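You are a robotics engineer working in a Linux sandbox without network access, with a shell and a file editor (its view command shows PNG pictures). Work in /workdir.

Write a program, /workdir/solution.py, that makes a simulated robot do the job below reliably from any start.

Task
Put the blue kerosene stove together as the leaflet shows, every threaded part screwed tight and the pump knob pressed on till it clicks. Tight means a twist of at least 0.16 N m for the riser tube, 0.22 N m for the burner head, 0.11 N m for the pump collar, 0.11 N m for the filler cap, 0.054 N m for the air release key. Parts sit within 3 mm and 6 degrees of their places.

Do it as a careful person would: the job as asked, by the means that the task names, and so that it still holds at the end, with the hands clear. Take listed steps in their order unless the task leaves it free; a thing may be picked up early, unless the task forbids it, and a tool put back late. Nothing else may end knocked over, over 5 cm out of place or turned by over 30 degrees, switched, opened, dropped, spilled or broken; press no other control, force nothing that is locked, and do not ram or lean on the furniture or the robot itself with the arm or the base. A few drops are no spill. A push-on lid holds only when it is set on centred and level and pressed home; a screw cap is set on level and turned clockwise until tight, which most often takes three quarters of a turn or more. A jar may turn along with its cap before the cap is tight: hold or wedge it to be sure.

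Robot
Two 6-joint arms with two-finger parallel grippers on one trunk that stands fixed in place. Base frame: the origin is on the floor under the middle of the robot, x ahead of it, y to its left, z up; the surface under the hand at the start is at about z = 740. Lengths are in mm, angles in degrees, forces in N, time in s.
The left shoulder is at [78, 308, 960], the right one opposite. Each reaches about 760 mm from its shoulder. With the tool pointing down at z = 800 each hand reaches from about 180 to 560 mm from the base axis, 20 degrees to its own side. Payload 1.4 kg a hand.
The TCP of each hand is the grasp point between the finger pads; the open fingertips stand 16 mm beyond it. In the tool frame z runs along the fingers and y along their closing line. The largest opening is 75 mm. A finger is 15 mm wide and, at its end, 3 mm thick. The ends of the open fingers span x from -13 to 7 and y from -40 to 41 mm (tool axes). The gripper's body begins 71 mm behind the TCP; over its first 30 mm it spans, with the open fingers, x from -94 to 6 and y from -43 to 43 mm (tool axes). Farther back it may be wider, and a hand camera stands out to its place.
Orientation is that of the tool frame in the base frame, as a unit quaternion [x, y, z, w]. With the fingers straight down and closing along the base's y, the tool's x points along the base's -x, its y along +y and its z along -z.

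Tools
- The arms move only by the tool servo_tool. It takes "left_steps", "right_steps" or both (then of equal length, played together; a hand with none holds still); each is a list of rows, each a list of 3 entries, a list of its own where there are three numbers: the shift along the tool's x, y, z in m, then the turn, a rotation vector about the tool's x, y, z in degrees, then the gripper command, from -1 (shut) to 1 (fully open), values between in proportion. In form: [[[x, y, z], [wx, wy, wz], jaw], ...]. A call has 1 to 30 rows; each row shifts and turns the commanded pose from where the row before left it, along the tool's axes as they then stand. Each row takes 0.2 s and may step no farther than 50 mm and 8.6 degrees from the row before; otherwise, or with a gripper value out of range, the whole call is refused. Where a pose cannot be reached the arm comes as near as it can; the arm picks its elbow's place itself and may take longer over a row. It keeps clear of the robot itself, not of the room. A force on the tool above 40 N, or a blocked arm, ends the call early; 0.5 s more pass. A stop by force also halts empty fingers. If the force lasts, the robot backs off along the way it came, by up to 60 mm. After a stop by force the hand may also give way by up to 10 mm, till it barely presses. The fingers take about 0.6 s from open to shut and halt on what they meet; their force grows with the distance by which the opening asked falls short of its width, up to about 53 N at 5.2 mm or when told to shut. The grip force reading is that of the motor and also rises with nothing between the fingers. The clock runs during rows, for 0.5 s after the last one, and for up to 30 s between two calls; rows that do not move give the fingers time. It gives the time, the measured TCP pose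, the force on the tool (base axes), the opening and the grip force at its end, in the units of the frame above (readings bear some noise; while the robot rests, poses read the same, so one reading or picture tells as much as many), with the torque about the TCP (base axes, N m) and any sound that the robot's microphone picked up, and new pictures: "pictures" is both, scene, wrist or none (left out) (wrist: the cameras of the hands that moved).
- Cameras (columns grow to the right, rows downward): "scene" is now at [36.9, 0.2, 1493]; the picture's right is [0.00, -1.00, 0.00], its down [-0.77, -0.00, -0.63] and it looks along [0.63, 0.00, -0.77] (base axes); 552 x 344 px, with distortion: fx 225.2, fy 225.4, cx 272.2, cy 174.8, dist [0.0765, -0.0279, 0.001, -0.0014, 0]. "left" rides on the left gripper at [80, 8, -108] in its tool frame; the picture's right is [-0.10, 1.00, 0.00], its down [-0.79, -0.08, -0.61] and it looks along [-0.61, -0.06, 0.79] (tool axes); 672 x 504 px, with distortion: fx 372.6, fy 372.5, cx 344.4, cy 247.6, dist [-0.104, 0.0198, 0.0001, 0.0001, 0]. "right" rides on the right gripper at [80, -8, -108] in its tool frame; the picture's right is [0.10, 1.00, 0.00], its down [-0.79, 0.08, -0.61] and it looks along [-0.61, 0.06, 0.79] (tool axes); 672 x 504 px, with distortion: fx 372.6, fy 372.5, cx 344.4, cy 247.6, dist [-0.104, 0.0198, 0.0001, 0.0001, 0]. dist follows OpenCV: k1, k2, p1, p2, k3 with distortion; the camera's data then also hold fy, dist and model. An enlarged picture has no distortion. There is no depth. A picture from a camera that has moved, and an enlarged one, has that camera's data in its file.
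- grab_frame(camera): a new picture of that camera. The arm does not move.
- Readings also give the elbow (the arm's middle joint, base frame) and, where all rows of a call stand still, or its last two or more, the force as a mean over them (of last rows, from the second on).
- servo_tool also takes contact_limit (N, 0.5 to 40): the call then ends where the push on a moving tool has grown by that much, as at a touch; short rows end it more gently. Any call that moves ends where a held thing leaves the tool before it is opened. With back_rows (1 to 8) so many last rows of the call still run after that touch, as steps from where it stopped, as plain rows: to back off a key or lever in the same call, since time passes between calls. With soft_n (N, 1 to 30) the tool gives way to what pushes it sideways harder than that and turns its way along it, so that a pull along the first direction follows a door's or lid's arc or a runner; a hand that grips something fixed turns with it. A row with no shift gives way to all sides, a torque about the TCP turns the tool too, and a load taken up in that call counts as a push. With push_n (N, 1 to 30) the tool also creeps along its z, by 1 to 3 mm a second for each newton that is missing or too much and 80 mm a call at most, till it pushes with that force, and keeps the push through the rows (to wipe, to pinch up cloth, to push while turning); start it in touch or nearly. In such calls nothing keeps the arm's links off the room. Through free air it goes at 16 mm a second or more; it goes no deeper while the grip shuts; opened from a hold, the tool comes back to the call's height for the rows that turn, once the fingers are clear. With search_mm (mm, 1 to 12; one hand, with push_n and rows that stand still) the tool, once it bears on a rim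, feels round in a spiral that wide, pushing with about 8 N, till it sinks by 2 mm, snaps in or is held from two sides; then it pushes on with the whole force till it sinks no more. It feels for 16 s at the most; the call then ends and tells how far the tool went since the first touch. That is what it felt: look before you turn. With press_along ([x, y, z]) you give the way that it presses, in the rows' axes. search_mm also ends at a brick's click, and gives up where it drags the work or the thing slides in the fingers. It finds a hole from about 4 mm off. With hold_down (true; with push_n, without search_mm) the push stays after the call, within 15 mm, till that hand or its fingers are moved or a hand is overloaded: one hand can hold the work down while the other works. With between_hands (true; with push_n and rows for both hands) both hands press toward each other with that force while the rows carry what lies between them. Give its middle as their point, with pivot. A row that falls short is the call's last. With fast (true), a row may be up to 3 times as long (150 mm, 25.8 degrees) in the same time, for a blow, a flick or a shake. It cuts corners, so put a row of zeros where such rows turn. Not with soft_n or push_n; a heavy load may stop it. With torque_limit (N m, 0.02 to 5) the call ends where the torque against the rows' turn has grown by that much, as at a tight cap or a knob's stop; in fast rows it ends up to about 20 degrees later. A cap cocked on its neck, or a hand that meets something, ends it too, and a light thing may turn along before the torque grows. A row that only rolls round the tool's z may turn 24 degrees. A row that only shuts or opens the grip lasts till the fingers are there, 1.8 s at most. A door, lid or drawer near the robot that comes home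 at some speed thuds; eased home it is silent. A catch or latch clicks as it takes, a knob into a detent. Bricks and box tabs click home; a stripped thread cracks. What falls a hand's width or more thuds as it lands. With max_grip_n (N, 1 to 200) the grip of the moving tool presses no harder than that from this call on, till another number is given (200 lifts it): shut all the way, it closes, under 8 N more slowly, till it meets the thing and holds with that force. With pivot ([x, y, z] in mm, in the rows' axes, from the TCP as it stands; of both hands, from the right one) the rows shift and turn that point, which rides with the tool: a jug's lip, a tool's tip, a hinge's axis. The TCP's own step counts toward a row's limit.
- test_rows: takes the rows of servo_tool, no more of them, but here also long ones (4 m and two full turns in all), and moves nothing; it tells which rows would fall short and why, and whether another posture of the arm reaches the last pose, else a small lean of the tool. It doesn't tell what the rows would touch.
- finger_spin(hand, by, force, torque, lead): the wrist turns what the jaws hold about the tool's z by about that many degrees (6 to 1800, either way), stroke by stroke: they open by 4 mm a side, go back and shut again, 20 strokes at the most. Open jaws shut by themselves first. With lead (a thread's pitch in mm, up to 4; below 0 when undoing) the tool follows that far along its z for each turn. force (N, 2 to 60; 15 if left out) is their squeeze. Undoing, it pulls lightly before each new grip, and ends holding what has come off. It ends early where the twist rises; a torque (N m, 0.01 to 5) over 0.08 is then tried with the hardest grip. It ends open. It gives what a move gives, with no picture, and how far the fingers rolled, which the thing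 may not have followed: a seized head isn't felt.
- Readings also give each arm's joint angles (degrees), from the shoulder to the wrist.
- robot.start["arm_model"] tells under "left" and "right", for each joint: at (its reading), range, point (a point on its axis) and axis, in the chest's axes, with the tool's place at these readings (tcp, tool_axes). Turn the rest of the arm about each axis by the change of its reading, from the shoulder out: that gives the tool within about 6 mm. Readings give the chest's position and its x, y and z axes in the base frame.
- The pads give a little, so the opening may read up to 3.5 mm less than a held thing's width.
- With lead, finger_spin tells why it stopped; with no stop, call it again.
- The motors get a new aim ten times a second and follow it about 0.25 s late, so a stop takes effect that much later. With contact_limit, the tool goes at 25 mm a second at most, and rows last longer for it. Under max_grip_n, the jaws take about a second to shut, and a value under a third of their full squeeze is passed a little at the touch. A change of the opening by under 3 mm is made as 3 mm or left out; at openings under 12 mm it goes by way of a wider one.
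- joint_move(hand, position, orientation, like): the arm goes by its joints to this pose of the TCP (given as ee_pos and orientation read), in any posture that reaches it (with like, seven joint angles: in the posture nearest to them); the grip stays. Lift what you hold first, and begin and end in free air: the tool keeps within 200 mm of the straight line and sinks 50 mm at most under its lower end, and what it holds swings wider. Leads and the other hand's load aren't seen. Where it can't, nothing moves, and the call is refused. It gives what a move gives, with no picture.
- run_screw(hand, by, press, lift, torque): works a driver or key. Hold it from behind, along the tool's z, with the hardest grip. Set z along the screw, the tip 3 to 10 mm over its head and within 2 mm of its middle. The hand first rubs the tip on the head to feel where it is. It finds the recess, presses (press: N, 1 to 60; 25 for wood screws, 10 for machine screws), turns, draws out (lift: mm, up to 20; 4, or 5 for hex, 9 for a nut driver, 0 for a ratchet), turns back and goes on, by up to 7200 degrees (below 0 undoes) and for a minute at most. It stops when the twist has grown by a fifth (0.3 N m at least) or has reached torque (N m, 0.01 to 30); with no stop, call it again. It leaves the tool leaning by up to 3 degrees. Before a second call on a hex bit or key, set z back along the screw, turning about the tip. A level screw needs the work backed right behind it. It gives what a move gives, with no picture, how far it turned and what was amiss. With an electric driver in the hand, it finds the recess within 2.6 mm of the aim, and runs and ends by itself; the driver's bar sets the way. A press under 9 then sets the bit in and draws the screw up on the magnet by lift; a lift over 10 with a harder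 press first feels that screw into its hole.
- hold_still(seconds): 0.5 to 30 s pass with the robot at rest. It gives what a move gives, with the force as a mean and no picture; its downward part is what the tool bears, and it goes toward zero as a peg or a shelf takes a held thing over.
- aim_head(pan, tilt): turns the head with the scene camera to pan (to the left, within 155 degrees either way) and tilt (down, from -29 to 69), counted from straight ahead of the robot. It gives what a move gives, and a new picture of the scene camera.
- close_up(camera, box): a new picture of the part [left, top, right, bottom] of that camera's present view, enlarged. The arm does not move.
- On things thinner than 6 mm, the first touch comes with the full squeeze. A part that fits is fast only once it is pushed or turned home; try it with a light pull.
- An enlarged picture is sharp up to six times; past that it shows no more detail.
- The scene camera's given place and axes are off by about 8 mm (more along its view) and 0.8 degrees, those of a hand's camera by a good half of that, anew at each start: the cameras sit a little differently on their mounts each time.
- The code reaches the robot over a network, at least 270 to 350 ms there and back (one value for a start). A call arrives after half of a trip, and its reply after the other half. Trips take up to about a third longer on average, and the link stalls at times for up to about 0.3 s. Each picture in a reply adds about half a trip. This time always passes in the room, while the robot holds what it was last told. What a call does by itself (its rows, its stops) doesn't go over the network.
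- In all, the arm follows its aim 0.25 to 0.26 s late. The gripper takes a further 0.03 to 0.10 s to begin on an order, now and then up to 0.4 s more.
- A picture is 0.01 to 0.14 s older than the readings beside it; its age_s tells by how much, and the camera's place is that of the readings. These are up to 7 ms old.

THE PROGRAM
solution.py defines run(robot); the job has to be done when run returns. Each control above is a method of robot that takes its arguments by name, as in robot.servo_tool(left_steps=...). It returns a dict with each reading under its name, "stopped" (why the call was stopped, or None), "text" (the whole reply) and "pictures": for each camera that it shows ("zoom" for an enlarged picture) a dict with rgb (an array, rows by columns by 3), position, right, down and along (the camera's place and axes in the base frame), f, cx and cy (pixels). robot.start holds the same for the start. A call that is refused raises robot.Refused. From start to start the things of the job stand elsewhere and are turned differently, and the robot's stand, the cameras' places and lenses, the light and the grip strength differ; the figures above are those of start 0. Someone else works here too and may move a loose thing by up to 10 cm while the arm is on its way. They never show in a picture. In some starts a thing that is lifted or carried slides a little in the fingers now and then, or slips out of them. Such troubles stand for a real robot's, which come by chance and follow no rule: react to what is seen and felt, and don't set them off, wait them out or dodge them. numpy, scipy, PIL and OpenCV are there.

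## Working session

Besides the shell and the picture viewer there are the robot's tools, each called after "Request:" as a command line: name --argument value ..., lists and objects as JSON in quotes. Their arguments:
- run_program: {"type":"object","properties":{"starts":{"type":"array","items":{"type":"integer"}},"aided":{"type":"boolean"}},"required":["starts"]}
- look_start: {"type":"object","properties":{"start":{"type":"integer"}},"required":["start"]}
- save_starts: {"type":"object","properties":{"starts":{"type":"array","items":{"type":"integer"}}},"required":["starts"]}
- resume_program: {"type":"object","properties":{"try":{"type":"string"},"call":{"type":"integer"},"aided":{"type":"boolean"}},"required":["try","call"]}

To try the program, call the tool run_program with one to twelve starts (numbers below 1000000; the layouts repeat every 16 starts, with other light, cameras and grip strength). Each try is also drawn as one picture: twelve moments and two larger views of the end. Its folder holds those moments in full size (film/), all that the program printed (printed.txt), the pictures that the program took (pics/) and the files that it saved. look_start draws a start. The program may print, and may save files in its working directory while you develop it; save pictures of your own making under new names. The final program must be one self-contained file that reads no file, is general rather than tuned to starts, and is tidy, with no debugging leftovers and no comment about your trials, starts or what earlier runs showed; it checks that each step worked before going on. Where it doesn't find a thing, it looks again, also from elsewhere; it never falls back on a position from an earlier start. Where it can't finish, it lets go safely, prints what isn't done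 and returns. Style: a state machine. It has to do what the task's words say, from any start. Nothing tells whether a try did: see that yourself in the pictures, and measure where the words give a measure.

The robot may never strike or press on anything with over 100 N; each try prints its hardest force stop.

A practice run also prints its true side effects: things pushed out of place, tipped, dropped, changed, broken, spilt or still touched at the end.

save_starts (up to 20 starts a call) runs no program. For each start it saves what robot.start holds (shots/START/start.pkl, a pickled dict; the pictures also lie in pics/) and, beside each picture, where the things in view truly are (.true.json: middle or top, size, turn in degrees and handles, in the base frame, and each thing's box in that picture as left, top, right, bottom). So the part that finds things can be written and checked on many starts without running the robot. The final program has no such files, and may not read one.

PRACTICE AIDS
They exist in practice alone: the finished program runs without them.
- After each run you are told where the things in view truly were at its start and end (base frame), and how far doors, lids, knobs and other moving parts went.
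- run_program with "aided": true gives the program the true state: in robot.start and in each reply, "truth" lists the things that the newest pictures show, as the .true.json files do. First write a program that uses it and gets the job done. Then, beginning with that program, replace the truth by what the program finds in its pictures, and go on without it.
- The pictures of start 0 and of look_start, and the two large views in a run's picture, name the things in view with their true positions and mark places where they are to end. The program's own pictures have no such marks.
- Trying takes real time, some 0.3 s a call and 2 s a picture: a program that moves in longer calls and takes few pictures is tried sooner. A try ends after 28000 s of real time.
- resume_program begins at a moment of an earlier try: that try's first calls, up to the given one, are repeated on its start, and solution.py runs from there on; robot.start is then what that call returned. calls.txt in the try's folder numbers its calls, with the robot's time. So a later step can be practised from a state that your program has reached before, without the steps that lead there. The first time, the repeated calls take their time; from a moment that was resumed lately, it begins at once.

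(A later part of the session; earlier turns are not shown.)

```bash
cd /workdir; cat src/k_fitting.py
```

```text
from j_skills import *


# ---------------------------------------------------------------------------
# Fitting a held part to the stove
# ---------------------------------------------------------------------------

SEARCH_PATTERN = 1.3 * np.array([(0, 0), (0, 1), (0, -1), (0.9, 0.5), (-0.9, -0.5), (-0.9, 0.5), (0.9, -0.5),
                                 (0, 2), (0, -2), (1.7, 0), (-1.7, 0), (0, 0)])
SIGHT_BIAS = 1.1
RUN_UP = 2.5
LEAD_IN, THREAD_PITCH, THREAD_LENGTH = 4.0, 1.0, 3.5
SPARE_TURNS = 1100
# Twists at the wrist (N m): the most that a free part and the arm's friction take in long and in short strokes,
# and what proves a part tight at once.
STROKE_TWIST, STEP_TWIST, SURE_TWIST = 0.5, 0.4, 0.72
COLLAR_DEPTH, ROD_PLAY = 12.0, 9.0
ROLL_STIFFNESS = STIFFNESS[5] / 1000


class Fitting:
    """The work of one hand on one part at its seat; goal is where the part has to go, as last measured.

    A part is set down tipped and a little short of its mate, so that its low edge dips in; a shove then takes it
    to where that edge catches, and there it is stood upright.
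    """

    def __init__(self, grasp, seat, engaged=None, turned=0.0):
        self.hand, self.part, self.width, self.seat = grasp.hand, grasp.thing, grasp.width, seat
        self.bench, self.name = self.hand.bench, seat.kind.name
        self.grip = self.taken = self.part.local
        goals = seatings(self.hand, self.part, seat, self.grip, self.width)
        if not goals:
            raise Trouble(f'the seat of the {self.name} is out of reach')
        self.goal = goals[len(goals) // 2 if seat.threaded else 0]
        step = seat.kind.period or 15
        span = min(15 * (len(goals) - 1), 210) // step * step
        first = -15 * (len(goals) // 2 - (len(goals) - 1 - span // 15) // 2)
        if engaged is not None:
            first += wrap(yaw_of(engaged) - yaw_of(self.goal))
            self.goal = flat_pose(engaged[:3, 3], yaw_of(engaged))
        self.sweep, self.lag, self.tight = (first, first + span), 0 * UP, False
        self.turned, self.reached = turned, 0.0
        self.push = 1.5 if self.part.kind.height > 80 else 2.5
        self.choose_tip()

    def choose_tip(self):
        """Settle which edge of the part is the low one, and by how much it is tipped."""
        hand, seat = self.hand, self.seat
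        inward = heading(hand.base - self.goal[:3, 3])
        if seat.kind is LEG:
            inward -= wrap(inward - yaw_of(self.goal) - 45, 90)
        posts, outline = self.bench.posts([self.part]), hand.outline(self.width)
        for self.tip, side in ((seat.tip, 0), (seat.tip, 180), (0.6 * seat.tip, 0), (0.6 * seat.tip, 180), (0, 0)):
            self.low = toward(inward + side)
            tools = [self.tool(seat.entry + height, tip=self.tip) for height in (-4, 0, HOVER)]
            if all(hand.reaches(tool, 1) for tool in tools) and hand.gap(tools[1], outline, posts) > 4:
                break
        self.way = self.low if seat.peg else -self.low
        DEV.say('tip', self.tip, side, self.low, hand.joints_for(tools[1]), self.sweep)  # dev

    def tool(self, height, turned=0.0, aside=0 * UP, tip=0.0):
        """The tool's pose with the part at a height above its seat."""
        frame = shifted(self.goal @ flat_pose(height * UP, -turned), aside)
        return nudged(frame, np.r_[0, 0, 0, tip * np.cross(UP, self.low)]) @ inverse(self.grip)

    @property
    def foot(self):
        return apply(self.hand.frame, self.grip[:3, 3])

    @property
    def offset(self):
        """Where the part's foot is, counted from its seat."""
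        return self.foot - self.goal[:3, 3]

    @property
    def astray(self):
        return norm(self.offset[:2]) > 6.5

    @property
    def angle(self):
        """How far the hand has turned clockwise from the goal."""
        middle = sum(self.sweep) / 2
        return middle + wrap(yaw_of(self.goal) - yaw_of(self.hand.frame @ self.grip) - middle)

    @property
    def twist(self):
        return (self.hand.order - self.hand.joints)[5] * ROLL_STIFFNESS

    def note(self, word):  # dev
        DEV.say(word, self.offset, lean_of(self.hand.frame @ self.grip), self.hand.width, DEV.truth(self.name, self.seat.local[:2, 3]))  # dev

    def hover_pose(self, height, tip):
        """Pegs wait beside their holes, against whose darkness their ends would not show."""
        across = unit(np.cross(UP, self.tool(height)[:3, 0]))
        places = [self.tool(height + HOVER, aside=side * 20 * self.seat.peg * across, tip=tip) for side in (1, -1, 0)]
        outline, posts = self.hand.outline(self.width, self.part.kind, self.grip), self.bench.posts([self.part])
        return next((tool for tool in places if self.hand.reaches(tool) and self.hand.gap(tool, outline, posts) > 9),
                    places[-1])

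    def rising(self, height):
        """The tool's pose straight above where it is, with the part no lower than height."""
        return shifted(self.hand.frame, max(height - self.offset[2], 0) * UP)

    def measure(self):
        """Find the part and the tank in the same pictures."""
        hand, tank = self.hand, self.bench.tank
        check_hold(hand, self.width)
        wide, near = hand.look(), hand.look(self.part.place + 5 * UP, 1.8 if self.part.kind.reach > 45 else 2.2)
        if not hand.inspect([wide, near], self.taken):
            raise Trouble(f'the {self.name} does not show in the fingers')
        self.grip, yaw = self.part.local, yaw_of(self.goal) - yaw_of(tank.frame)
        seat = hand.locate_tank([wide, near]) @ flat_pose(self.seat.local[:3, 3], yaw)
        self.goal = shifted(seat, SIGHT_BIAS * unit((self.foot - apply(hand.frame @ inverse(wide.tool), wide.eye)) * (1, 1, 0)))
        self.note('measured')  # dev

    def lift_for(self, joints, height):
        """The shoulder's turn that lifts the part by height."""
        return math.degrees(height / -joint_twists(self.hand.base, joints, self.foot)[0][1, 2])

    def poise(self, height, aside, tip):
        """Aim the part from above, so that the shoulder alone can set it down; returns the joints for that."""
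        hand, target = self.hand, self.goal[:3, 3] + aside + height * UP
        joints, lifted = hand.joints_for(self.tool(height, 0, aside, tip)), self.rising(height + 10)
        above = joints - SHOULDER_ONLY * self.lift_for(joints, 10)
        hand.follow(hand.line(lifted, 6) + hand.line(hand.tool_for(above), 8, 3, lifted)[:-1] + [above])
        for tolerance in (0.12, 0.17, 0.22, 0.3):
            above = hand.fine_joints(self.grip[:3, 3], target)
            above[1] = above[1] - self.lift_for(above, 9) if self.offset[2] < height + 4.5 else hand.joints[1]
            hand.point_wrist(above)
            joints = hand.fine_joints(self.grip[:3, 3], target)
            DEV.say('  wrist', (joints - hand.joints)[3:5], self.offset[2] - height)  # dev
            if norm((joints - hand.joints) * WRIST_ONLY) < tolerance and self.offset[2] > height + 2:
                break
        return joints

    def shove(self, play):
        """Urge the part along its way, harder and harder; False if it slides on instead of catching.

        A mate that has play goes along for that far.
        """
        hand, start = self.hand, self.offset
        rest = hand.order - hand.way * hand.friction * WRIST_ONLY
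        for force in self.push * vec(0.4, 0.8, 1.25, 1.8, 2.3, 2.8):
            hand.urge(rest, force * self.way, 0.2 * self.push * np.cross(UP, self.way))
            moved = self.offset - start
            DEV.say('  shove', force, moved @ self.way, moved @ np.cross(UP, self.way), moved[2], DEV.truth(self.name, self.seat.local[:2, 3]))  # dev
            if moved @ self.way > RUN_UP + 8 + play:
                return False
            if moved[2] < -2 or not play and force > 1.5 * self.push and moved @ self.way > 2.2:
                break
        return True

    def lower(self, height, force):
        self.hand.press(self.hand.line(self.tool(height), 3.5, 2), force)
        self.note(f' lower {height:.0f} {force}')  # dev

    def try_entry(self, height, aside, tip):
        """One try at getting the part into its mate; True if it has gone in."""
        self.hand.land(self.poise(height, aside - RUN_UP * bool(tip) * self.way, tip), self.push)
        self.note(' landed')  # dev
        landed, play = self.offset[2], ROD_PLAY * (height > self.seat.entry)
        if landed > height - (5.5 if tip else 2.5) and not (tip and self.shove(play)):
            return False
        if self.seat.threaded and height == self.seat.entry:
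            depth, inside = LEAD_IN + 2, max(landed - 2.2, height - 3.3)
        else:
            depth, inside = min(height, 10), height - 0.55 * min(height, 10)
        self.lower(height - depth, self.push)
        DEV.hook('verdict', self, self.offset[2] < inside and not self.astray)  # dev
        return self.offset[2] < inside and not self.astray and (self.seat.kind is not KNOB or self.press_home())

    def enter(self, height, tip):
        """Find the way in at the height where the part meets its mate."""
        for count, (along, across) in enumerate(SEARCH_PATTERN):
            if count % 4 == 3:
                self.hand.go(self.rising(height + 12), step=6)
                self.hand.go(self.hover_pose(height + 12 * (height > self.seat.entry), tip), step=10)
                self.measure()
            check_hold(self.hand, self.width)
            DEV.say('try', count)  # dev
            if self.try_entry(height, along * self.way + across * np.cross(UP, self.way), tip):
                self.goal = shifted(self.goal, self.offset * (1, 1, 0))
                return
        self.hand.go(self.rising(self.seat.clear + HOVER), step=8)
        raise Trouble(f'the {self.name} does not go in')

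    def sink(self, end, force):
        """Lower the part along its mate; stops where it no longer follows."""
        start = self.offset[2]
        for height in np.linspace(start, end, int(max(start - end, 0) / 14) + 2)[1:]:
            self.lower(height, force)
            if self.offset[2] > height + 3:
                self.hand.stir(0.5 * self.push)
                self.note(' stirred')  # dev
            if self.offset[2] > height + 6:
                break

    def slide_down(self, end, enough, force):
        self.sink(end, force)
        if self.offset[2] > enough or self.astray:
            self.hand.go(self.rising(self.seat.clear + HOVER), step=8)
            raise Trouble(f'the {self.name} does not slide down')

    def insert(self):
        """Bring the part from the air into its mate: to its seat, or to the start of its thread."""
        seat = self.seat
        self.hand.travel(self.hover_pose(seat.clear, self.tip))
        self.measure()
        DEV.hook('trials', self)  # dev
        if seat.kind is COLLAR:
            self.enter(seat.clear - COLLAR_DEPTH, self.tip)
            self.slide_down(seat.entry + 12, seat.entry + 18, 0)
            self.measure()
        self.enter(seat.entry, self.tip)
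        if not seat.threaded and seat.kind is not KNOB:
            self.slide_down(0, seat.drop, 1.5)

    def press_home(self):
        """Press down, harder and harder, till the part snaps in."""
        hand = self.hand
        joints, rest, hand.sounds = hand.joints, hand.order, ''
        for force in range(6, 43, 6):
            going = hand.send(hand.rows([rest + hand.load_for(joints, (less - force) * UP) for less in (4.5, 3, 1.5, 0)]))
            self.note(f' press {force:.0f} {hand.reply[hand.side + "_wrist_force"]}')  # dev
            snapped = 'snap' in hand.sounds or 'click' in hand.sounds
            if DEV.option('press_on', self, False) and going: continue  # dev
            if snapped or not going or norm(self.offset[:2]) > 7 + 0.2 * force:
                break
        hand.send(hand.rows(np.linspace(hand.order, hand.joints + hand.sag, 6)[1:]))
        self.note(' eased')  # dev
        return snapped

    def arc(self, height, start, end, lag=0 * UP):
        """Joints for a turn about the part, slowing down at its end so that the arm does not swing past."""
        steps = np.r_[0, np.ones(int(abs(end - start) / 21)), 0.6, 0.3, 0.1]
        angles = start + (end - start) * np.cumsum(steps) / steps.sum()
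        return [self.hand.joints_for(self.tool(height, angle) @ pose(-lag)) for angle in angles]

    def regrip_rows(self, height):
        """Rows that open the hand, take it back as far as its sweep and the part's flats allow, and shut it."""
        hand, step = self.hand, self.part.kind.period or 1
        self.reached -= max((self.reached - self.sweep[0] + 1) // step, 0) * step
        back = hand.orders(self.arc(height, self.angle, self.reached, self.lag)[1:])
        rows = hand.rows([hand.joints + hand.sag]) + hand.rows([hand.order], min(2 * self.part.kind.radius + 16, OPEN))
        return rows + hand.rows(back + back[-1:], fast=True) + hand.rows([hand.order], 0)

    def check_grip(self):
        if self.hand.width < max(self.width - 4.5, 2):
            raise Trouble(f'the fingers have lost the {self.name}')

    def stroke(self, height, most):
        """Turn the part on with a light grip, a new one if the sweep is used up; True if it went freely."""
        hand, again = self.hand, self.reached > self.sweep[1] - 20
        rows = self.regrip_rows(height) if again else []
        start, self.reached = self.reached, min(self.sweep[1], self.reached + most)
        forth = self.arc(height, start, self.reached)
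        orders = [order + hand.load_for(order, -UP) for order in hand.orders(forth[1:], forth[0])]
        going = hand.send(rows + hand.rows(orders, fast=True), fast=True, max_grip_n=self.seat.squeeze)
        self.reached = self.reached if going else self.angle
        self.turned += max(self.reached - start, 10)
        self.note(f' stroke {self.turned:.0f} h {height:.1f} tw {self.twist:.2f} lag {self.lag.round(1)}')  # dev
        self.check_grip()
        free = going and self.twist < STROKE_TWIST and hand.width < self.width + 1.2
        if free and again:
            miss = twist_between(np.eye(4), inverse(self.tool(height, self.reached)) @ hand.frame)[:3]
            self.lag = np.clip(self.lag + 0.6 * miss * (1, 0, 1), -5, 5)
        return free

    def stands_twist(self, height):
        """Turn the part on in short steps with the hardest grip; True once it stands far more twist than it needs."""
        hand, resisted = self.hand, 0
        hand.send(self.regrip_rows(height), fast=True, max_grip_n=200)
        self.check_grip()
        for count in range(30):
            start, late = self.angle, self.turned - self.seat.turns
            goal = self.tool(height, start + (7 if late < 80 else 14))
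            going = hand.send(hand.rows(hand.orders([hand.joints_for(goal)]) * 2))
            self.reached, self.turned = self.angle, self.turned + max(self.angle - start, 3)
            self.note(f' twist {self.twist:.2f} at {self.turned:.0f}')  # dev
            resisted = resisted + 1 if self.twist > STEP_TWIST else 0
            if not going or self.twist > SURE_TWIST or resisted >= (2 if late > 25 else 4):
                return True
            if not resisted and (self.reached > self.sweep[1] - 14 or count and late < -40):
                break
        return False

    def screw(self):
        """Turn the part down its thread, in long strokes till it is nearly home and then in short ones.

        The key's wing forces the fingers apart once it is tight; they must not slide past its corners.
        """
        def sunk():
            return min(self.turned / 360 * THREAD_PITCH, THREAD_LENGTH)
        top, free = self.offset[2] + sunk(), not self.turned
        self.hand_over()
        while not self.tight:
            left = self.seat.turns - 10 - self.turned
            if left < -SPARE_TURNS:
                raise Trouble(f'the {self.name} does not get tight')
            if self.seat.kind is KEY:
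                self.stroke(top - sunk(), 62)
                self.tight = self.hand.width > self.width + 1.2
            elif free and left > 15:
                free = self.stroke(top - sunk(), left)
            else:
                self.tight, free = self.stands_twist(top - sunk()), True

    def hand_over(self):
        """From now on the part counts as a piece of the stove."""
        if self.part.carrier is self.hand:
            yaw = yaw_of(self.hand.frame @ self.grip) - yaw_of(self.bench.tank.frame)
            self.part.local, self.part.carrier = flat_pose(self.seat.local[:3, 3], yaw), self.bench.tank

    def release(self):
        hand, part = self.hand, self.part
        DEV.hook('wreck', self)  # dev
        self.hand_over()
        if self.seat.threaded:
            part.local = flat_pose(part.local[:3, 3], yaw_of(hand.frame @ self.grip) - yaw_of(self.bench.tank.frame))
        hand.let_go(max(self.width, 2 * part.kind.radius * bool(self.seat.threaded)) + 14)
        withdraw(hand, 45)
        hand.send(hand.rows([hand.order] * 2, OPEN), max_grip_n=200)


def seen_on_stove(hand, part):
    """The part's pose in the tank's frame as the hand's camera shows it, or None."""
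    bench, kind = hand.bench, part.kind
    wide, near = hand.look(), hand.look(apply(part.frame, kind.middle), 1.5 if kind.reach > 45 else 2.2)
    tank = bench.sight_tank([wide, near])
    if not tank:
        return None
    drift = tank.frame @ inverse(bench.tank.frame)
    others = wide.gripper + [(shapes, drift @ frame) for shapes, frame in bench.bodies([part])]
    fits = []
    yaws = {RISER: (20, -20), KEY: (30, -30, 60, -60, 90)}.get(kind, ())
    lean = 0.7 if kind is LEG else 2
    for height, yaw in [(0, 0)] + [(0, yaw) for yaw in yaws] + [(8, 0)]:
        guess = tank.frame @ part.local @ flat_pose(height * UP, yaw)
        fits.append(fit_body([wide, near], kind.shapes, guess, [1, 1, 3, lean, lean, 12], 6, TABLE, others))
        DEV.say('SITS', kind.name, twist_between(part.local, inverse(tank.frame) @ fits[-1].frame), fits[-1].support, fits[-1].count, DEV.truth(kind.name, part.local[:2, 3]))  # dev
        if fits[-1].support > 0.75:
            break
    fit = max(fits, key=lambda fit: fit.support + 0.1 * (fit is fits[0]))
    return inverse(tank.frame) @ fit.frame if fit.support > 0.55 else None
```

```bash
cd /workdir; cat src/e_arm.py
```

```text
from d_chain import *

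SIDES = {'left': 1, 'right': -1}
STIFFNESS = vec(80, 80, 80, 10, 10, 10) * 1000 * math.pi / 180
USUAL_FRICTION = vec(0.4, 1.5, 1.3, 1.1, 1.05, 0.8)
TRAILING = vec(0, 0, 0, 0.4, 0.4, 0.4)
SHOULDER_ONLY, WRIST_ONLY = vec(0, 1, 0, 0, 0, 0), vec(0, 0, 0, 1, 1, 0)


def read_pose(reply, side):
    return pose(reply[side + '_ee_pos'], Rotation.from_quat(reply[side + '_orientation']).as_matrix())


class Drive:
    """Moves the joints of one arm along given paths, leading each joint by the friction that it has shown."""

    def __init__(self, robot, side):
        self.robot, self.side, self.sign = robot, side, SIDES[side]
        model = robot.start['arm_model'][side]
        self.base = vec(*model['point'][0][:2], model['point'][1][2]) + robot.start['chest position']
        self.joints, self.sounds = None, ''
        self.play = np.zeros(6)
        self.read(robot.start)
        self.halt()
        self.sag, self.friction = vec(0, 0, -0.5, 0.3, 0, 0), USUAL_FRICTION.copy()
        self.jaw, self.adrift = 75.0, False

    def read(self, reply):
        self.reply = reply
        self.sounds += reply.get('heard') or ''
        angles = np.array(reply[self.side + '_joint angles'])[[0, 1, 3, 4, 5, 6]] - vec(0, 0, 0, 0, 90, 0)
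        angles *= vec(-self.sign, 1, 1, 1, self.sign, -self.sign)
        tool = tool_at(self.base, angles)
        shifts, axes = joint_twists(self.base, angles, tool[:3, 3])
        slopes = np.vstack([np.radians(shifts.T) * 0.5, axes.T * 0.8, np.eye(6)])
        gap = twist_between(tool, read_pose(reply, self.side)) * vec(0.5, 0.5, 0.5, 0.8, 0.8, 0.8)
        joints = angles + np.linalg.lstsq(slopes, np.r_[gap, np.zeros(6)], rcond=None)[0]
        if self.joints is not None:
            self.play = np.clip(self.play + (joints - self.joints) / 0.15, -1, 1)
        self.joints = joints
        self.width = reply[self.side + '_grip_width']

    def load_for(self, joints, force, torque=(0, 0, 0)):
        """By how much the motors must lead for the tool to give this force (N) and torque (N m)."""
        shifts, axes = joint_twists(self.base, joints, tool_at(self.base, joints)[:3, 3])
        return (shifts @ force + axes @ torque * 1000) / STIFFNESS

    def force_for(self, shift):
        """The force that would move the free tool by shift."""
        shifts, _ = joint_twists(self.base, self.joints, tool_at(self.base, self.joints)[:3, 3])
        return np.linalg.solve(np.radians(shifts.T / STIFFNESS) @ shifts, shift)

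    def orders(self, path, start=None):
        """Motor orders that take the joints along path; each joint is led by its friction, the way it has to go."""
        at = before = self.joints if start is None else start
        orders = []
        for index, joints in enumerate(path):
            moving = abs(joints - at) > 0.04
            self.way = np.where(moving, np.sign(joints - at), self.way)
            pace = (joints - before) * TRAILING * (index < len(path) - 1)
            orders.append(joints + self.sag + self.way * self.friction + pace)
            at, before = np.where(moving, joints, at), joints
        return orders

    def rows(self, orders, jaw=None, counts=None, fast=False):
        rows = []
        self.jaw = self.jaw if jaw is None else jaw
        orders = np.clip(orders, LOWEST - 3.5, HIGHEST + 3.5)
        for order, count in zip(orders, self.row_counts(orders, fast) if counts is None else counts):
            for part in np.linspace(self.order, order, count + 1)[1:]:
                aim = tool_at(self.base, part)
                step = twist_between(np.eye(4), inverse(self.aim) @ aim)
                rows.append([(step[:3] / 1000).tolist(), step[3:].tolist(), float(np.clip(self.jaw / 37.5 - 1, -1, 1))])
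                self.aim = aim
            self.order = order
        return rows

    def row_counts(self, orders, fast=False):
        aims = [self.aim] + [tool_at(self.base, order) for order in orders]
        steps = [twist_between(*pair) / (3 if fast else 1) for pair in zip(aims, aims[1:])]
        return [int(max(norm(step[:3]) / 45, norm(step[3:]) / 8)) + 1 for step in steps]

    def send(self, rows, **options):
        return play_rows({self: rows}, **options)

    def jump(self, joints):
        """Go to joints by the robot's own planning, which also sets the commanded pose anew."""
        tool = tool_at(self.base, joints)
        self.read(self.robot.joint_move(hand=self.side, position=tool[:3, 3].tolist(),
                                        orientation=Rotation.from_matrix(tool[:3, :3]).as_quat().tolist(),
                                        like=list(self.reply[self.side + '_joint angles'])))
        self.order, self.aim, self.way, self.adrift = joints, tool, np.zeros(6), False

    def anchor(self):
        """Get the commanded pose in hand again, after the robot has changed it by itself."""
        try:
            self.jump(np.clip(self.joints + self.sag, LOWEST - 3.5, HIGHEST + 3.5))
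        except self.robot.Refused as refusal:
            DEV.say('anchor refused', str(refusal)[:150])  # dev
            self.adrift = True

    def halt(self):
        self.order, self.aim, self.way = self.joints, tool_at(self.base, self.joints), np.zeros(6)

    def follow(self, path, jaw=None, fast=False):
        """Go along a path through free air, and learn from where the joints come to rest."""
        start = self.joints
        before = ([start] + path)[-2]
        easing = [0.25 * before + 0.75 * path[-1]] if abs(path[-1] - before).max() > 1.5 else []
        orders = self.orders(path[:-1] + easing + path[-1:])
        if self.send(self.rows(orders + orders[-1:] * (3 if fast else 1), jaw, fast=fast), fast=fast):
            miss = np.clip(path[-1] - self.joints, -1.5, 1.5) * (abs(self.joints - start) > 0.5)
            self.sag += 0.4 * miss
            self.friction = np.clip(self.friction + 0.3 * miss * self.way, 0.4 * USUAL_FRICTION, 1.6 * USUAL_FRICTION)

    def press(self, path, force, fast=False):
        """Go along a path on which the tool may meet something, and end pressing down with force."""
        orders = self.orders(path + path[-1:])
        shares = np.ones(len(orders)) if fast else ramp(np.arange(len(orders)), len(orders) - 3, len(orders) - 1)
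        load = self.load_for(path[-1], -force * UP)
        return self.send(self.rows([order + share * load for order, share in zip(orders, shares)], fast=fast), fast=fast)

    def point_wrist(self, joints):
        """Move the shoulder, then bring the wrist up to its angles from below; the other joints rest."""
        rest = self.joints + self.sag
        move = (joints - self.joints) * SHOULDER_ONLY
        ahead, lead = (joints - self.joints) * WRIST_ONLY, self.friction * WRIST_ONLY
        lifted = rest + move + np.sign(move) * self.friction
        back = np.minimum(ahead, 0) - 0.5 * WRIST_ONLY - lead
        orders = [lifted + self.way * lead] * bool(move.any())
        orders += [lifted + wrist for wrist in (back, back, ahead + lead - 0.3 * WRIST_ONLY, ahead + lead, ahead + lead)]
        self.send(self.rows(orders + [rest + move + ahead + 0.4 * lead]))
        self.sag += 0.8 * np.clip(joints - self.joints, -0.6, 0.6) * WRIST_ONLY
        self.way = 0.4 * WRIST_ONLY

    def land(self, joints, force):
        """Lower the shoulder alone to its angle, and on till the tool would press with force."""
        start = self.order + (self.joints + self.sag + 0.8 * self.friction - self.order) * SHOULDER_ONLY
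        end = self.order + (joints + self.sag + self.friction - self.order) * SHOULDER_ONLY
        self.send(self.rows([start, (start + end) / 2, end, end + self.load_for(joints, -force * UP)]))
        self.way[1] = 1

    def stir(self, force):
        """Urge the tool sideways with this force in all directions in turn, keeping its downward push."""
        middle = self.order - self.way * self.friction * WRIST_ONLY
        loads = [self.load_for(self.joints, force * toward(angle)) for angle in range(0, 540, 60)]
        orders = [middle + load + np.tanh(load / (0.3 * force)) * self.friction * WRIST_ONLY for load in loads]
        self.send(self.rows(orders + [middle]))
        self.way *= 1 - WRIST_ONLY

    def urge(self, rest, force, wag):
        """From the motor orders rest, push the tool sideways with force, wagging it to and fro with wag."""
        loads = [self.load_for(self.joints, force + side * wag) for side in (1, -1, 1, -1, 0)]
        self.send(self.rows([rest + load + np.tanh(load / 0.3) * self.friction * WRIST_ONLY for load in loads]))

    def creep(self, joints):
        """Make up for the little by which the joints have missed."""
        miss, lead = joints - self.joints, self.order - self.joints - self.sag
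        onward = np.sign(miss) * lead > 0.6 * self.friction
        order = np.where(onward, self.order + miss, joints + self.sag + 0.9 * np.sign(miss) * self.friction)
        order = np.where(abs(miss) > 0.1, order, self.order)
        self.way = np.where(abs(miss) > 0.1, np.sign(miss), self.way)
        self.send(self.rows([order, order]))


def play_rows(rows_of, **options):
    """Play the rows of one arm or of both together; False if a stop has ended them."""
    robot, count = next(iter(rows_of)).robot, max(len(rows) for rows in rows_of.values())
    for first in range(0, count, 30):
        reply = robot.servo_tool(**{arm.side + '_steps': rows[first:first + 30] for arm, rows in rows_of.items()},
                                 **options)
        cut_short = reply['stopped'] or next((key for key in reply if 'out of reach' in key), None)
        for arm in rows_of:
            arm.read(reply)
            if cut_short:
                arm.halt()
            if cut_short or arm.adrift and first + 30 >= count:
                arm.anchor()
        if cut_short:
            return False
    return True
```

```bash
cd /workdir; cat src/f_belief.py src/g_bench.py
```

```text
from e_arm import *


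# ---------------------------------------------------------------------------
# What is known of the arms' and cameras' errors and of the tank's place
# ---------------------------------------------------------------------------

UNMODELLED = np.diag(vec(0.45, 0.45, 0.45, 0.14, 0.14, 0.14) ** 2)


class Belief:
    """Least-squares estimate of all unknowns from the sightings so far."""

    def __init__(self):
        self.values, self.priors, self.spreads = np.zeros(0), np.zeros(0), np.zeros(0)
        self.covariance = np.zeros((0, 0))
        self.sightings = []

    def add(self, priors, spreads):
        """New unknowns; returns their indices."""
        index = np.arange(len(priors)) + len(self.values)
        self.values, self.priors = np.r_[self.values, priors], np.r_[self.priors, priors]
        self.spreads = np.r_[self.spreads, spreads]
        self.covariance = block_diag(self.covariance, np.diag(np.square(spreads)))
        return index

    def slopes(self, predict, index):
        here = predict(self.values)
        steps = np.eye(len(self.values))[index] * 1e-3
        return np.array([twist_between(here, predict(self.values + step)) for step in steps]).T / 1e-3

    def doubt(self, predict, index):
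        slopes = self.slopes(predict, index)
        return slopes @ self.covariance[np.ix_(index, index)] @ slopes.T + UNMODELLED

    def observe(self, predict, index, seen, information):
        """Take in that the pose predict(values) was seen at seen."""
        weight = np.linalg.inv(np.linalg.inv(information + 1e-6 * np.eye(6)) + UNMODELLED)
        self.sightings.append([predict, index, seen, weight, self.slopes(predict, index)])
        for _ in range(3):
            normal = np.diag(self.spreads ** -2.0)
            pull = normal @ (self.priors - self.values)
            for predict, index, seen, weight, slopes in self.sightings:
                miss = twist_between(predict(self.values), seen)
                trust = slopes.T @ weight / (1 + miss @ weight @ miss / 40)
                normal[np.ix_(index, index)] += trust @ slopes
                pull[index] += trust @ miss
            self.covariance = np.linalg.inv(normal)
            self.values = self.values + self.covariance @ pull
            for sighting in self.sightings[-8:]:
                sighting[4] = self.slopes(*sighting[:2])
from f_belief import *


# ---------------------------------------------------------------------------
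# The things on the table
# ---------------------------------------------------------------------------

LOOSE_KINDS = (HEAD, CUP, RISER, FILLER_CAP, COLLAR, KEY, INNER_CAP, OUTER_CAP, KNOB, RING)
FIRM_KINDS = (RISER, CUP, HEAD, FILLER_CAP, COLLAR)
HEAD_AIMS = ((0, 56), (-25, 50), (25, 50), (0, 66), (0, 42))
TRUNK = np.array([(0, y, 1500, 148) for y in (-50, 0, 50)], float)
TILES = [vec(x, y, TABLE + 20) for y in (-290, 340) for x in (380, 650)]


class Trouble(Exception):
    """A step did not work out."""


def zoomed(robot, camera, lens, at, magnify):
    half = vec(lens.width, lens.height) / magnify / 2
    middle = np.clip(lens.project(at), half, vec(lens.width, lens.height) - half)
    box = [int(round(edge)) for edge in np.r_[middle - half, middle + half]]
    return View(robot.close_up(camera=camera, box=box)['pictures']['zoom'])


class Tank(Thing):
    """The tank's place (x, y, yaw) is among the unknowns of the belief."""

    def __init__(self, belief, frame):
        self.kind, self.carrier, self.belief = TANK, None, belief
        self.loosen(15, 4, frame)

    def loosen(self, shift, turning, frame=None):
        frame = self.frame if frame is None else frame
        self.unknowns = self.belief.add([*frame[:2, 3], yaw_of(frame)], [shift, shift, turning])

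    @property
    def frame(self):
        return standing(self.belief.values[self.unknowns])


def standing(place):
    return flat_pose((place[0], place[1], TABLE), place[2])


class Bench:
    """The things on the table, as far as they are known."""

    def __init__(self, robot):
        self.robot, self.belief = robot, Belief()
        self.tank = self.rack = None
        self.parts, self.legs = {}, []
        self.scene_error = np.zeros(3)

    @property
    def things(self):
        return [thing for thing in (self.tank, self.rack, *self.legs, *self.parts.values()) if thing]

    @property
    def loose(self):
        return [thing for kind, thing in self.parts.items() if kind in LOOSE_KINDS and thing.carrier is None]

    def posts(self, without=()):
        return np.vstack([TRUNK] + [thing.posts for thing in self.things if thing not in without])

    def bodies(self, without=()):
        return [(thing.kind.shapes, thing.frame) for thing in self.things if thing not in without]

    def overview(self, aim):
        view = View(self.robot.aim_head(pan=aim[0], tilt=aim[1])['pictures']['scene'])
        view.frame = shifted(view.told, -self.scene_error)
        DEV.view(view, self)  # dev
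        return view

    def tile(self, wide, middle, across=720):
        magnify = wide.width * norm(middle - wide.eye) / (wide.focal[0] * across)
        view = zoomed(self.robot, 'scene', wide, middle, min(magnify, 6))
        view.frame = shifted(view.told, -self.scene_error)
        DEV.view(view, self)  # dev
        return view

    def find_tank(self, wide):
        matches = Search(wide, []).candidates(TANK)
        if matches and matches[0][0] > 0.3:
            frame = matches[0][1]
            view = self.tile(wide, apply(frame, TANK.middle), 520)
            fit = fit_body([view], TANK.shapes, frame, [10, 10, 0.1, 0.01, 0.01, 4], 18, TABLE)
            return standing([*fit.frame[:2, 3], yaw_of(fit.frame)]) if fit.support > 0.45 else None

    def find_rack(self, views, near=None):
        """Look for the rack with what stands in it."""
        contents = [thing for thing in self.legs if thing.carrier is self.rack]
        kind = loaded_rack([leg.local for leg in contents] if self.rack else RACK_LEGS)
        hidden = self.bodies([self.rack, *contents, self.parts.get(PLUNGER), *self.loose])
        matches = [match for view in views for match in Search(view, view.gripper + hidden).candidates(kind, near, 220)]
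        quality, frame = max(matches, key=lambda match: match[0], default=(0, None))
        if quality > GOOD_MATCH and self.rack:
            self.rack.set(frame)
        elif quality > GOOD_MATCH:
            self.rack = Thing(RACK, frame)
            self.legs = [Thing(LEG, local, self.rack) for local in RACK_LEGS]
            self.parts[PLUNGER] = Thing(PLUNGER, RACK_PLUNGER, self.rack)
        return quality > GOOD_MATCH

    def survey(self, aim):
        """Look over the whole table with the head's camera; returns the kinds of loose parts that it shows."""
        wide = self.overview(aim)
        if not self.tank:
            frame = self.find_tank(wide)
            if frame is None:
                return []
            self.tank = Tank(self.belief, frame)
        views = [self.tile(wide, middle) for middle in TILES]
        self.find_rack(views, self.rack and self.rack.place)
        searches = [Search(view, self.bodies(self.loose)) for view in views]
        offers = []
        for kind in LOOSE_KINDS:
            if kind not in self.parts or self.parts[kind].carrier is None:
                matches = [match for search in searches for match in search.candidates(kind)]
                offers.append((kind, distinct(matches)))
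        chosen = share_out(offers, wide.eye)[1]
        for kind, frame in chosen.items():
            self.parts.setdefault(kind, Thing(kind, frame)).set(frame)
        return list(chosen)

    def realign(self, before):
        """Carry the head camera's findings along with the tank, which it had seen at before."""
        error = before[:3, 3] - self.tank.place
        self.scene_error += error
        for thing in (self.rack, *self.loose):
            thing.set(shifted(thing.frame, -error))

    def refresh(self, view, wanted=None):
        """Bring the places of the loose parts in a hand's view up to date; returns those that it shows."""
        search = Search(view, view.gripper + self.bodies(self.loose))
        offers = []
        for thing in self.loose:
            kind, shows = thing.kind, search.shows(thing) and norm(thing.place - view.eye) < 480
            if shows or thing is wanted:
                matches = [search.closest(kind, thing.place, 22, yaw_of(thing.frame))] if shows else []
                if not shows or matches[0][0] < 0.75:
                    matches += [(quality - 0.05, frame) for quality, frame in search.candidates(kind, thing.place)]
                offers.append((kind, distinct(matches)))
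        unseen = [(apply(thing.frame, thing.kind.middle), thing.kind.radius)
                  for thing in self.loose if thing.kind not in dict(offers)]
        chosen = share_out(offers, view.eye, unseen)[1]
        DEV.say('refresh', [(k.name[-6:], round(float(m[0][0]), 2) if m else 0, round(norm(chosen[k][:3, 3] - self.parts[k].place)) if k in chosen else None) for k, m in offers])  # dev
        for kind, frame in chosen.items():
            self.parts[kind].set(frame)
        return [self.parts[kind] for kind in chosen]

    def align(self, view, part):
        """Turn a part with flats or lugs to where its edges show best."""
        kind, others = part.kind, view.gripper + self.bodies([part])
        frame = fit_body([view], kind.shapes, part.frame, [5, 5, 2, 1, 1, 5], 6, TABLE, others).frame

        def clarity(yaw):
            edges = Edges(view, kind.shapes, frame @ flat_pose((0, 0, 0), yaw), others, TABLE, 3, 3)
            return edges.targets(np.zeros(len(edges.pixels)), 2.0)[1].mean() if len(edges.pixels) else 0
        yaw = max(kind.period * (np.arange(30) / 30 - 0.5), key=clarity)
        DEV.say('align', kind.name, yaw)  # dev
        part.set(standing([*part.place[:2], yaw_of(frame) + yaw]))

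    def discover(self, view, kind):
        """Search a hand's view for a part whose place is not known."""
        known = [(apply(thing.frame, thing.kind.middle), thing.kind.radius) for thing in self.loose]
        matches = distinct(Search(view, view.gripper + self.bodies(self.loose)).candidates(kind))
        for frame in share_out([(kind, matches)], view.eye, known)[1].values():
            self.parts[kind] = Thing(kind, frame)

    def forget(self, thing):
        self.parts = {kind: other for kind, other in self.parts.items() if other is not thing}
        self.legs = [leg for leg in self.legs if leg is not thing]

    def sight(self, thing, views, shift=4.0, turning=5.0):
        """Fit a thing that stands on the table in views from one place, and learn from it about the arm."""
        view, frozen, middle = views[0], views[0].frame, pose(thing.kind.middle)
        upright = (LEG,) if thing is self.rack else FIRM_KINDS
        contents = [part for part in self.things if part.carrier is thing and part.kind in upright]
        shapes = thing.kind.shapes + [shape.moved(part.local) for part in contents for shape in part.kind.shapes]
        unknowns = thing.unknowns if thing is self.tank else self.belief.add(
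            [*thing.place[:2], yaw_of(thing.frame)], [50, 50, 20 if thing.kind.period else 0.01])

        def predict(values):
            return frozen @ inverse(view.place(values)) @ standing(values[unknowns]) @ middle
        index = np.r_[view.unknowns, unknowns]
        guess = predict(self.belief.values)
        if thing is self.tank:
            doubt = self.belief.doubt(predict, index)
            reach = max(2.5 * math.sqrt(np.trace(doubt[:3, :3])), 5)
        else:
            doubt = self.belief.doubt(predict, view.unknowns)
            doubt += np.diag(vec(shift, shift, 0, 0, 0, turning * bool(thing.kind.period)) ** 2)
            reach = 1.5 * shift
        others = view.gripper + self.bodies([thing, *contents])
        fit = fit_body(views, shapes, guess @ inverse(middle), 4 * doubt, reach, TABLE, others, guess[:3, 3])
        if fit.support < 0.8 and thing in (self.tank, self.rack):
            bolder = fit_body(views, shapes, guess @ inverse(middle), 36 * doubt, 3 * reach, TABLE, others, guess[:3, 3])
            fit = bolder if bolder.support > fit.support + 0.1 else fit
        DEV.say('sight', thing.kind.name, round(reach, 1), twist_between(guess, fit.frame @ middle), round(fit.support, 2), fit.count)  # dev
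        if fit.support > 0.5:
            self.belief.observe(predict, index, fit.frame @ middle, fit.information)
            if thing is not self.tank:
                thing.set(standing(self.belief.values[unknowns]))
            return fit

    def sight_tank(self, views):
        """Fit the tank, searching the first view for it if it is not where it was."""
        fit = self.sight(self.tank, views)
        if not fit:
            matches = Search(views[0], views[0].gripper).candidates(TANK, self.tank.place, 300)
            if matches and matches[0][0] > 0.45:
                self.tank.loosen(10, 4, matches[0][1])
                fit = self.sight(self.tank, views)
        return fit
```

```bash
cd /workdir; cat src/h_hand.py src/d_chain.py
```

```text
from g_bench import *


# ---------------------------------------------------------------------------
# An arm with its gripper and camera
# ---------------------------------------------------------------------------

ARM_ERRORS = {'offsets': ([0] * 6, [1, 1, 1, 2.5, 2.5, 2.5]),
              'backlash': ([0.19, 0.02, 0.02, 0.1, 0.15, 0.08], [0.05] * 6),
              'droop': ([0] * 6, [0.01, 0.5, 0.5, 0.5, 0.5, 0.5]),
              'tool': ([0] * 6, [4, 4, 4, 1.5, 1.5, 1.5]),
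              'base': ([0] * 6, [4, 4, 3, 0.4, 0.4, 0.7])}
CLEAR_SIGHT = unit(vec(-0.3, -0.02, 1))
OPEN = 75.0
PINCH = vec(-1, 0, 8)


class Hand(Drive):
    """Poses here are where the tool truly is, as far as the belief tells."""

    def __init__(self, robot, side, bench):
        self.bench, self.belief = bench, bench.belief
        super().__init__(robot, side)
        self.unknowns = self.belief.add(*(np.ravel(column) for column in zip(*ARM_ERRORS.values())))
        self.lens = View(robot.start['pictures'][side])
        self.mount = inverse(read_pose(robot.start, side)) @ self.lens.told
        self.fingers = np.eye(4)
        self.parking = joints_for(self.base, pose((250, self.sign * 470, 985), tool_axes(self.sign * 40, 10)))

    @property
    def held(self):
        return next((thing for thing in self.bench.things if thing.carrier is self), None)

    def model(self, joints, play):
        """The pose of the camera's bracket at this posture, as a function of the unknowns."""
        middle = apply(tool_at(self.base, joints), vec(-44, 0, -100))
        levers = joint_twists(self.base, joints, middle)[0][:, 2] / 300

        def bracket(values):
            offsets, backlash, droop, slant, footing = values[self.unknowns].reshape(5, 6)
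            frame = tool_at(self.base, joints + offsets - backlash * play + droop * levers)
            return nudged(frame @ nudged(np.eye(4), slant), footing, self.base)
        return bracket

    def tool_for(self, joints, play=0):
        return self.model(joints, play)(self.belief.values) @ self.fingers

    @property
    def frame(self):
        return self.tool_for(self.joints, self.play)

    def joints_for(self, tool, play=0):
        """The joint readings at which the tool truly has this pose, or comes nearest to it."""
        joints = joints_for(self.base, tool, stretch=True)
        for _ in range(3):
            wanted = tool_at(self.base, joints) @ inverse(self.tool_for(joints, play)) @ tool
            joints = joints_for(self.base, wanted, stretch=True)
        return joints

    def reaches(self, tool, slack=0.0):
        return (joint_slack(joints_for(self.base, tool, stretch=True)) > -12
                and joint_slack(self.joints_for(tool)) > slack)

    def outline(self, width, kind=None, grip=None):
        """Points (x, y, z, radius) of the gripper and of what it holds, in the tool's frame."""
        points = hull_points(round(width))
        points = np.c_[points, np.zeros(len(points))]
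        if kind:
            points = np.vstack([points, np.c_[apply(grip, kind.posts[:, :3]), kind.posts[:, 3]]])
        return points

    def gap(self, tool, outline, posts):
        """The least distance to the posts and the table; fingertips and held parts may come down to the table."""
        points = np.c_[apply(tool, outline[:, :3]), outline[:, 3]]
        allowance = np.where((outline[:, 2] > -20) | (outline[:, 3] > 0), 15, 0)
        return min(gap_between(points, posts), (points[:, 2] + allowance).min() - TABLE)

    def line(self, goal, step=20.0, turning=6.0, start=None):
        start = self.frame if start is None else start
        twist = twist_between(start, goal)
        count = int(max(norm(twist[:3]) / step, norm(twist[3:]) / turning)) + 1
        return [self.joints_for(nudged(start, twist * part)) for part in np.arange(1, count + 1) / count]

    def raised(self, joints, height):
        """Joints with the tool lifted to height, tipped outward as far as the reach makes that necessary."""
        tool = tool_at(self.base, joints)
        tool[2, 3] = max(height, tool[2, 3])
        for tip in range(0, 50, 4):
            lifted = joints_for(self.base, nudged(tool, np.r_[0, 0, 0, tip * toward(joints[0] - 90)]))
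            if joint_slack(lifted) > -1:
                return lifted
        return joints - vec(0, 12, 0, 0, 0, 0)

    def route(self, start, end, width):
        """A path of joints that keeps clear of the things on the table."""
        held = self.held
        outline = self.outline(self.width, held.kind, held.local) if held else self.outline(width)
        posts = self.bench.posts([held])
        ends = [self.tool_for(joints) for joints in (start, end)]
        gaps = [self.gap(tool, outline, posts) for tool in ends]
        best, widest = None, -1e9
        for lift in (None, 0, 30, 60, 100, 150, 210):
            stops = [start, end]
            if lift is not None:
                height = max(tool[2, 3] for tool in ends) + lift
                stops[1:1] = [self.raised(joints, height) for joints in stops]
            path = [joints for pair in zip(stops, stops[1:]) for joints in self.between(*pair)]
            least = 1e9
            for joints in path:
                tool = self.tool_for(joints)
                wanted = min([28] + [gap + 0.25 * norm(tool[:3, 3] - near[:3, 3]) for gap, near in zip(gaps, ends)])
                least = min(least, self.gap(tool, outline, posts) - wanted + 1)
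            if least > widest:
                best, widest = path, least
            if least >= 0:
                break
        DEV.say('tight route', round(widest)) if widest < 0 else None  # dev
        return best

    def between(self, start, end):
        """Joints on the way from start to end, a row apart."""
        tools = [tool_at(self.base, joints) for joints in np.linspace(start, end, 5)]
        steps = [twist_between(*pair) for pair in zip(tools, tools[1:])]
        count = 4 * max(max(norm(step[:3]) / 48, norm(step[3:]) / 13) for step in steps)
        return list(np.linspace(start, end, int(count + 0.97) + 1)[1:])

    def travel(self, goal, jaw=None):
        """Go to a pose, or to joints, through free air."""
        end = self.joints_for(goal) if goal.ndim == 2 else goal
        path = self.route(self.joints, end, max(self.jaw, jaw or 0))
        self.follow(path + [end], jaw, fast=True)

    def go(self, goal, jaw=None, step=20.0):
        self.follow(self.line(goal, step), jaw)

    def park(self):
        if abs(self.joints - self.parking).max() > 8:
            self.travel(self.parking)

    def exact_joints(self, goal):
        """Joints for a pose near by, allowing for the play that the move there takes up."""
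        change = self.joints_for(goal, self.play) - self.joints
        return self.joints_for(goal, np.clip(self.play + change / 0.15, -1, 1))

    def fine_joints(self, point, target):
        """Joints that bring a point of the tool to target by the shoulder and the wrist alone."""
        used = SHOULDER_ONLY + WRIST_ONLY > 0
        joints, play = self.joints.copy(), np.where(used, 1.0, self.play)
        for _ in range(3):
            shifts = joint_twists(self.base, joints, apply(tool_at(self.base, joints), point))[0]
            joints[used] += np.degrees(np.linalg.solve(shifts[used].T, target - apply(self.tool_for(joints, play), point)))
        return joints

    def miss(self, goal, point):
        """How far a point that rides with the tool is from where the goal would have it."""
        return apply(goal, point) - apply(self.frame, point)

    def place_at(self, goal, point, tolerance, step=8.0):
        """Go straight to a pose near by, and correct till a point of the tool is within tolerance sideways."""
        self.follow(self.line(goal, step)[:-1] + [self.exact_joints(goal)])
        misses = [self.miss(goal, point)]  # dev
        for _ in range(4):
            miss = self.miss(goal, point)
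            if norm(miss * (1, 1, 0.5)) < tolerance:
                break
            self.creep(self.exact_joints(goal))
            misses.append(self.miss(goal, point))  # dev
        DEV.say('place_at', misses)  # dev

    def shut(self, **options):
        self.send(self.rows([self.order] * 2, 0), **options)

    def let_go(self, jaw):
        """Open, with the motors' push taken off first."""
        self.send(self.rows([self.joints + self.sag]) + self.rows([self.order] * 2, min(jaw, OPEN)))

    def seeing(self, point, distance, pitch, roll, lean=0.0):
        """A tool pose from which point shows clear of the fingers."""
        axes = tool_axes(heading(point - self.base), pitch) @ turn([lean, 0, 0]) @ turn([0, 0, roll])
        return pose(point - axes @ (self.mount[:3, 3] + distance * CLEAR_SIGHT), axes)

    def visit(self, point, distance, roll=0.0, lean=0.0, pitch=0):
        """Go where the camera shows point, as upright as the reach allows; False if there is no such place."""
        outline, posts = self.outline(OPEN), self.bench.posts()
        for pitch in range(pitch, 56, 5):
            tool = self.seeing(point, distance, pitch, roll, lean)
            if self.reaches(tool, 2) and self.gap(tool, outline, posts) > 35:
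                self.travel(tool, OPEN)
                return True
        return False

    def look(self, at=None, magnify=1.0):
        bracket = self.model(self.joints, self.play)
        self.lens.frame = bracket(self.belief.values) @ self.mount
        if at is None:
            view = View(self.robot.grab_frame(camera=self.side)['pictures'][self.side])
        else:
            view = zoomed(self.robot, self.side, self.lens, at, magnify)
        view.place, view.unknowns = lambda values: bracket(values) @ self.mount, self.unknowns
        view.frame, view.tool = self.lens.frame, self.frame
        view.gripper = [(gripper_shapes(self.width), view.tool)]
        DEV.view(view, self.bench, self)  # dev
        return view

    def find_fingers(self, view):
        """Measure where the fingers stand before the camera."""
        others = [(gripper_shapes(self.width)[4:], view.tool)] + self.bench.bodies()
        fit = fit_body([view], finger_shapes(self.width), view.tool, [5, 5, 5, 0.01, 0.01, 0.01], 12, TABLE, others)
        DEV.say(self.side, 'fingers', (inverse(view.tool) @ fit.frame)[:3, 3], round(fit.support, 2))  # dev
        if fit.support > 0.6:
            self.fingers = self.fingers @ inverse(view.tool) @ fit.frame
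            view.gripper = [(gripper_shapes(self.width), fit.frame)]
        return fit.support > 0.6

    def inspect(self, views, expected):
        """Measure how the held part lies in the fingers; if not about as expected, it may have slid."""
        part, view = self.held, views[0]
        axes = block_diag(view.tool[:3, :3], view.tool[:3, :3])
        others = view.gripper + self.bench.bodies([part])
        narrow, wide = ((2, 0.7, 2, 0.6, 0.8, 1.5), 6), ((5, 1, 5, 1, 7, 2), 14)
        fits = []
        for slide, (spread, reach) in ((0, narrow), (0, wide), (4, narrow), (-4, narrow), (8, narrow), (-8, narrow)):
            fits.append(fit_body(views, part.kind.shapes, view.tool @ shifted(expected, (slide, 0, 0)),
                                 axes @ np.diag(np.square(spread)) @ axes.T, reach, TABLE, others, apply(view.tool, PINCH)))
            DEV.say('in hand', twist_between(expected, inverse(view.tool) @ fits[-1].frame), round(fits[-1].support, 2), fits[-1].count)  # dev
            if fits[0].support > 0.7 or fits[-1].support > 0.9:
                break
        best = max(fits, key=lambda fit: fit.support + 0.1 * (fit is fits[0])
                   - 0.012 * norm(twist_between(view.tool @ expected, fit.frame)))
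        if best.support > 0.45:
            part.local = inverse(view.tool) @ best.frame
        return best.support > 0.45

    def locate_tank(self, views):
        """The tank's pose as these views show it, which near by is truer than the belief's."""
        fit = self.bench.sight_tank(views)
        if not fit:
            raise Trouble('the tank is not in sight')
        return self.frame @ inverse(views[0].tool) @ fit.frame
from c_search import *


# ---------------------------------------------------------------------------
# Kinematics. Joints: swivel, shoulder, elbow, wrist pitch, wrist yaw, roll
# ---------------------------------------------------------------------------

SHOULDER, UPPER_ARM, FOREARM, WRIST, HAND = vec(20, 0, 0), vec(0, 0, 264), vec(245, 0, 60), 74.0, vec(44, 0, 166.3)
# Near its full stretch the arm strays from its readings, so the elbow is kept well bent.
LOWEST, HIGHEST = vec(-140, -80, 44, -84, -84, -114), vec(140, 112, 168, 84, 84, 114)


def link_frames(base, joints):
    """The frames at the six joints and the tool's frame."""
    swivel, shoulder, elbow, pitch, yaw, roll = joints
    frames = [flat_pose(base, swivel)]
    for offset, rotation in ((SHOULDER, turn([0, shoulder, 0])), (UPPER_ARM, turn([0, elbow - 90, 0])),
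                             (FOREARM, turn([0, pitch - 90, 0])), (-UP * WRIST, turn([yaw, 0, 0])),
                             (0 * UP, TOOL_DOWN @ turn([0, 0, roll])), (HAND, None)):
        frames.append(frames[-1] @ pose(offset, rotation))
    return frames


def tool_at(base, joints):
    return link_frames(base, joints)[-1]


def joints_for(base, tool, stretch=False):
    """The joints that give this tool pose, or None where it lies beyond the stretched arm."""
    wrist = apply(tool, -HAND) - base
    swivel = heading(wrist)
    axes = turn([0, 0, -swivel]) @ tool[:3, :3] @ TOOL_DOWN
    tilt = math.atan2(axes[0, 2], axes[2, 2])
    yaw = -math.degrees(math.asin(np.clip(axes[1, 2], -1, 1)))
    roll = -math.degrees(math.atan2(axes[1, 0], axes[1, 1]))
    out, up = math.hypot(*wrist[:2]) + WRIST * math.sin(tilt) - SHOULDER[0], wrist[2] + WRIST * math.cos(tilt)
    upper, fore = norm(UPPER_ARM), norm(FOREARM)
    cosine = (out * out + up * up - upper ** 2 - fore ** 2) / (2 * upper * fore)
    if abs(cosine) > 1 and not stretch:
        return None
    bend = math.acos(np.clip(cosine, -1, 1))
    shoulder = math.degrees(math.atan2(out, up) - math.atan2(fore * math.sin(bend), upper + fore * math.cos(bend)))
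    elbow = math.degrees(bend + math.atan2(FOREARM[2], FOREARM[0]))
    return vec(swivel, shoulder, elbow, math.degrees(tilt) + 180 - shoulder - elbow, yaw, roll)


def joint_slack(joints):
    """How many degrees the joints stand inside their working ranges."""
    return -90.0 if joints is None else float(np.minimum(joints - LOWEST, HIGHEST - joints).min())


def joint_twists(base, joints, point):
    """Per joint, the motion of a point on the tool (mm per radian) and the joint's axis."""
    frames = link_frames(base, joints)
    axes = np.array([frame[:3, column] for frame, column in zip(frames, (2, 1, 1, 1, 0, 2))])
    return np.cross(axes, point - np.array([frame[:3, 3] for frame in frames[:6]])), axes
```

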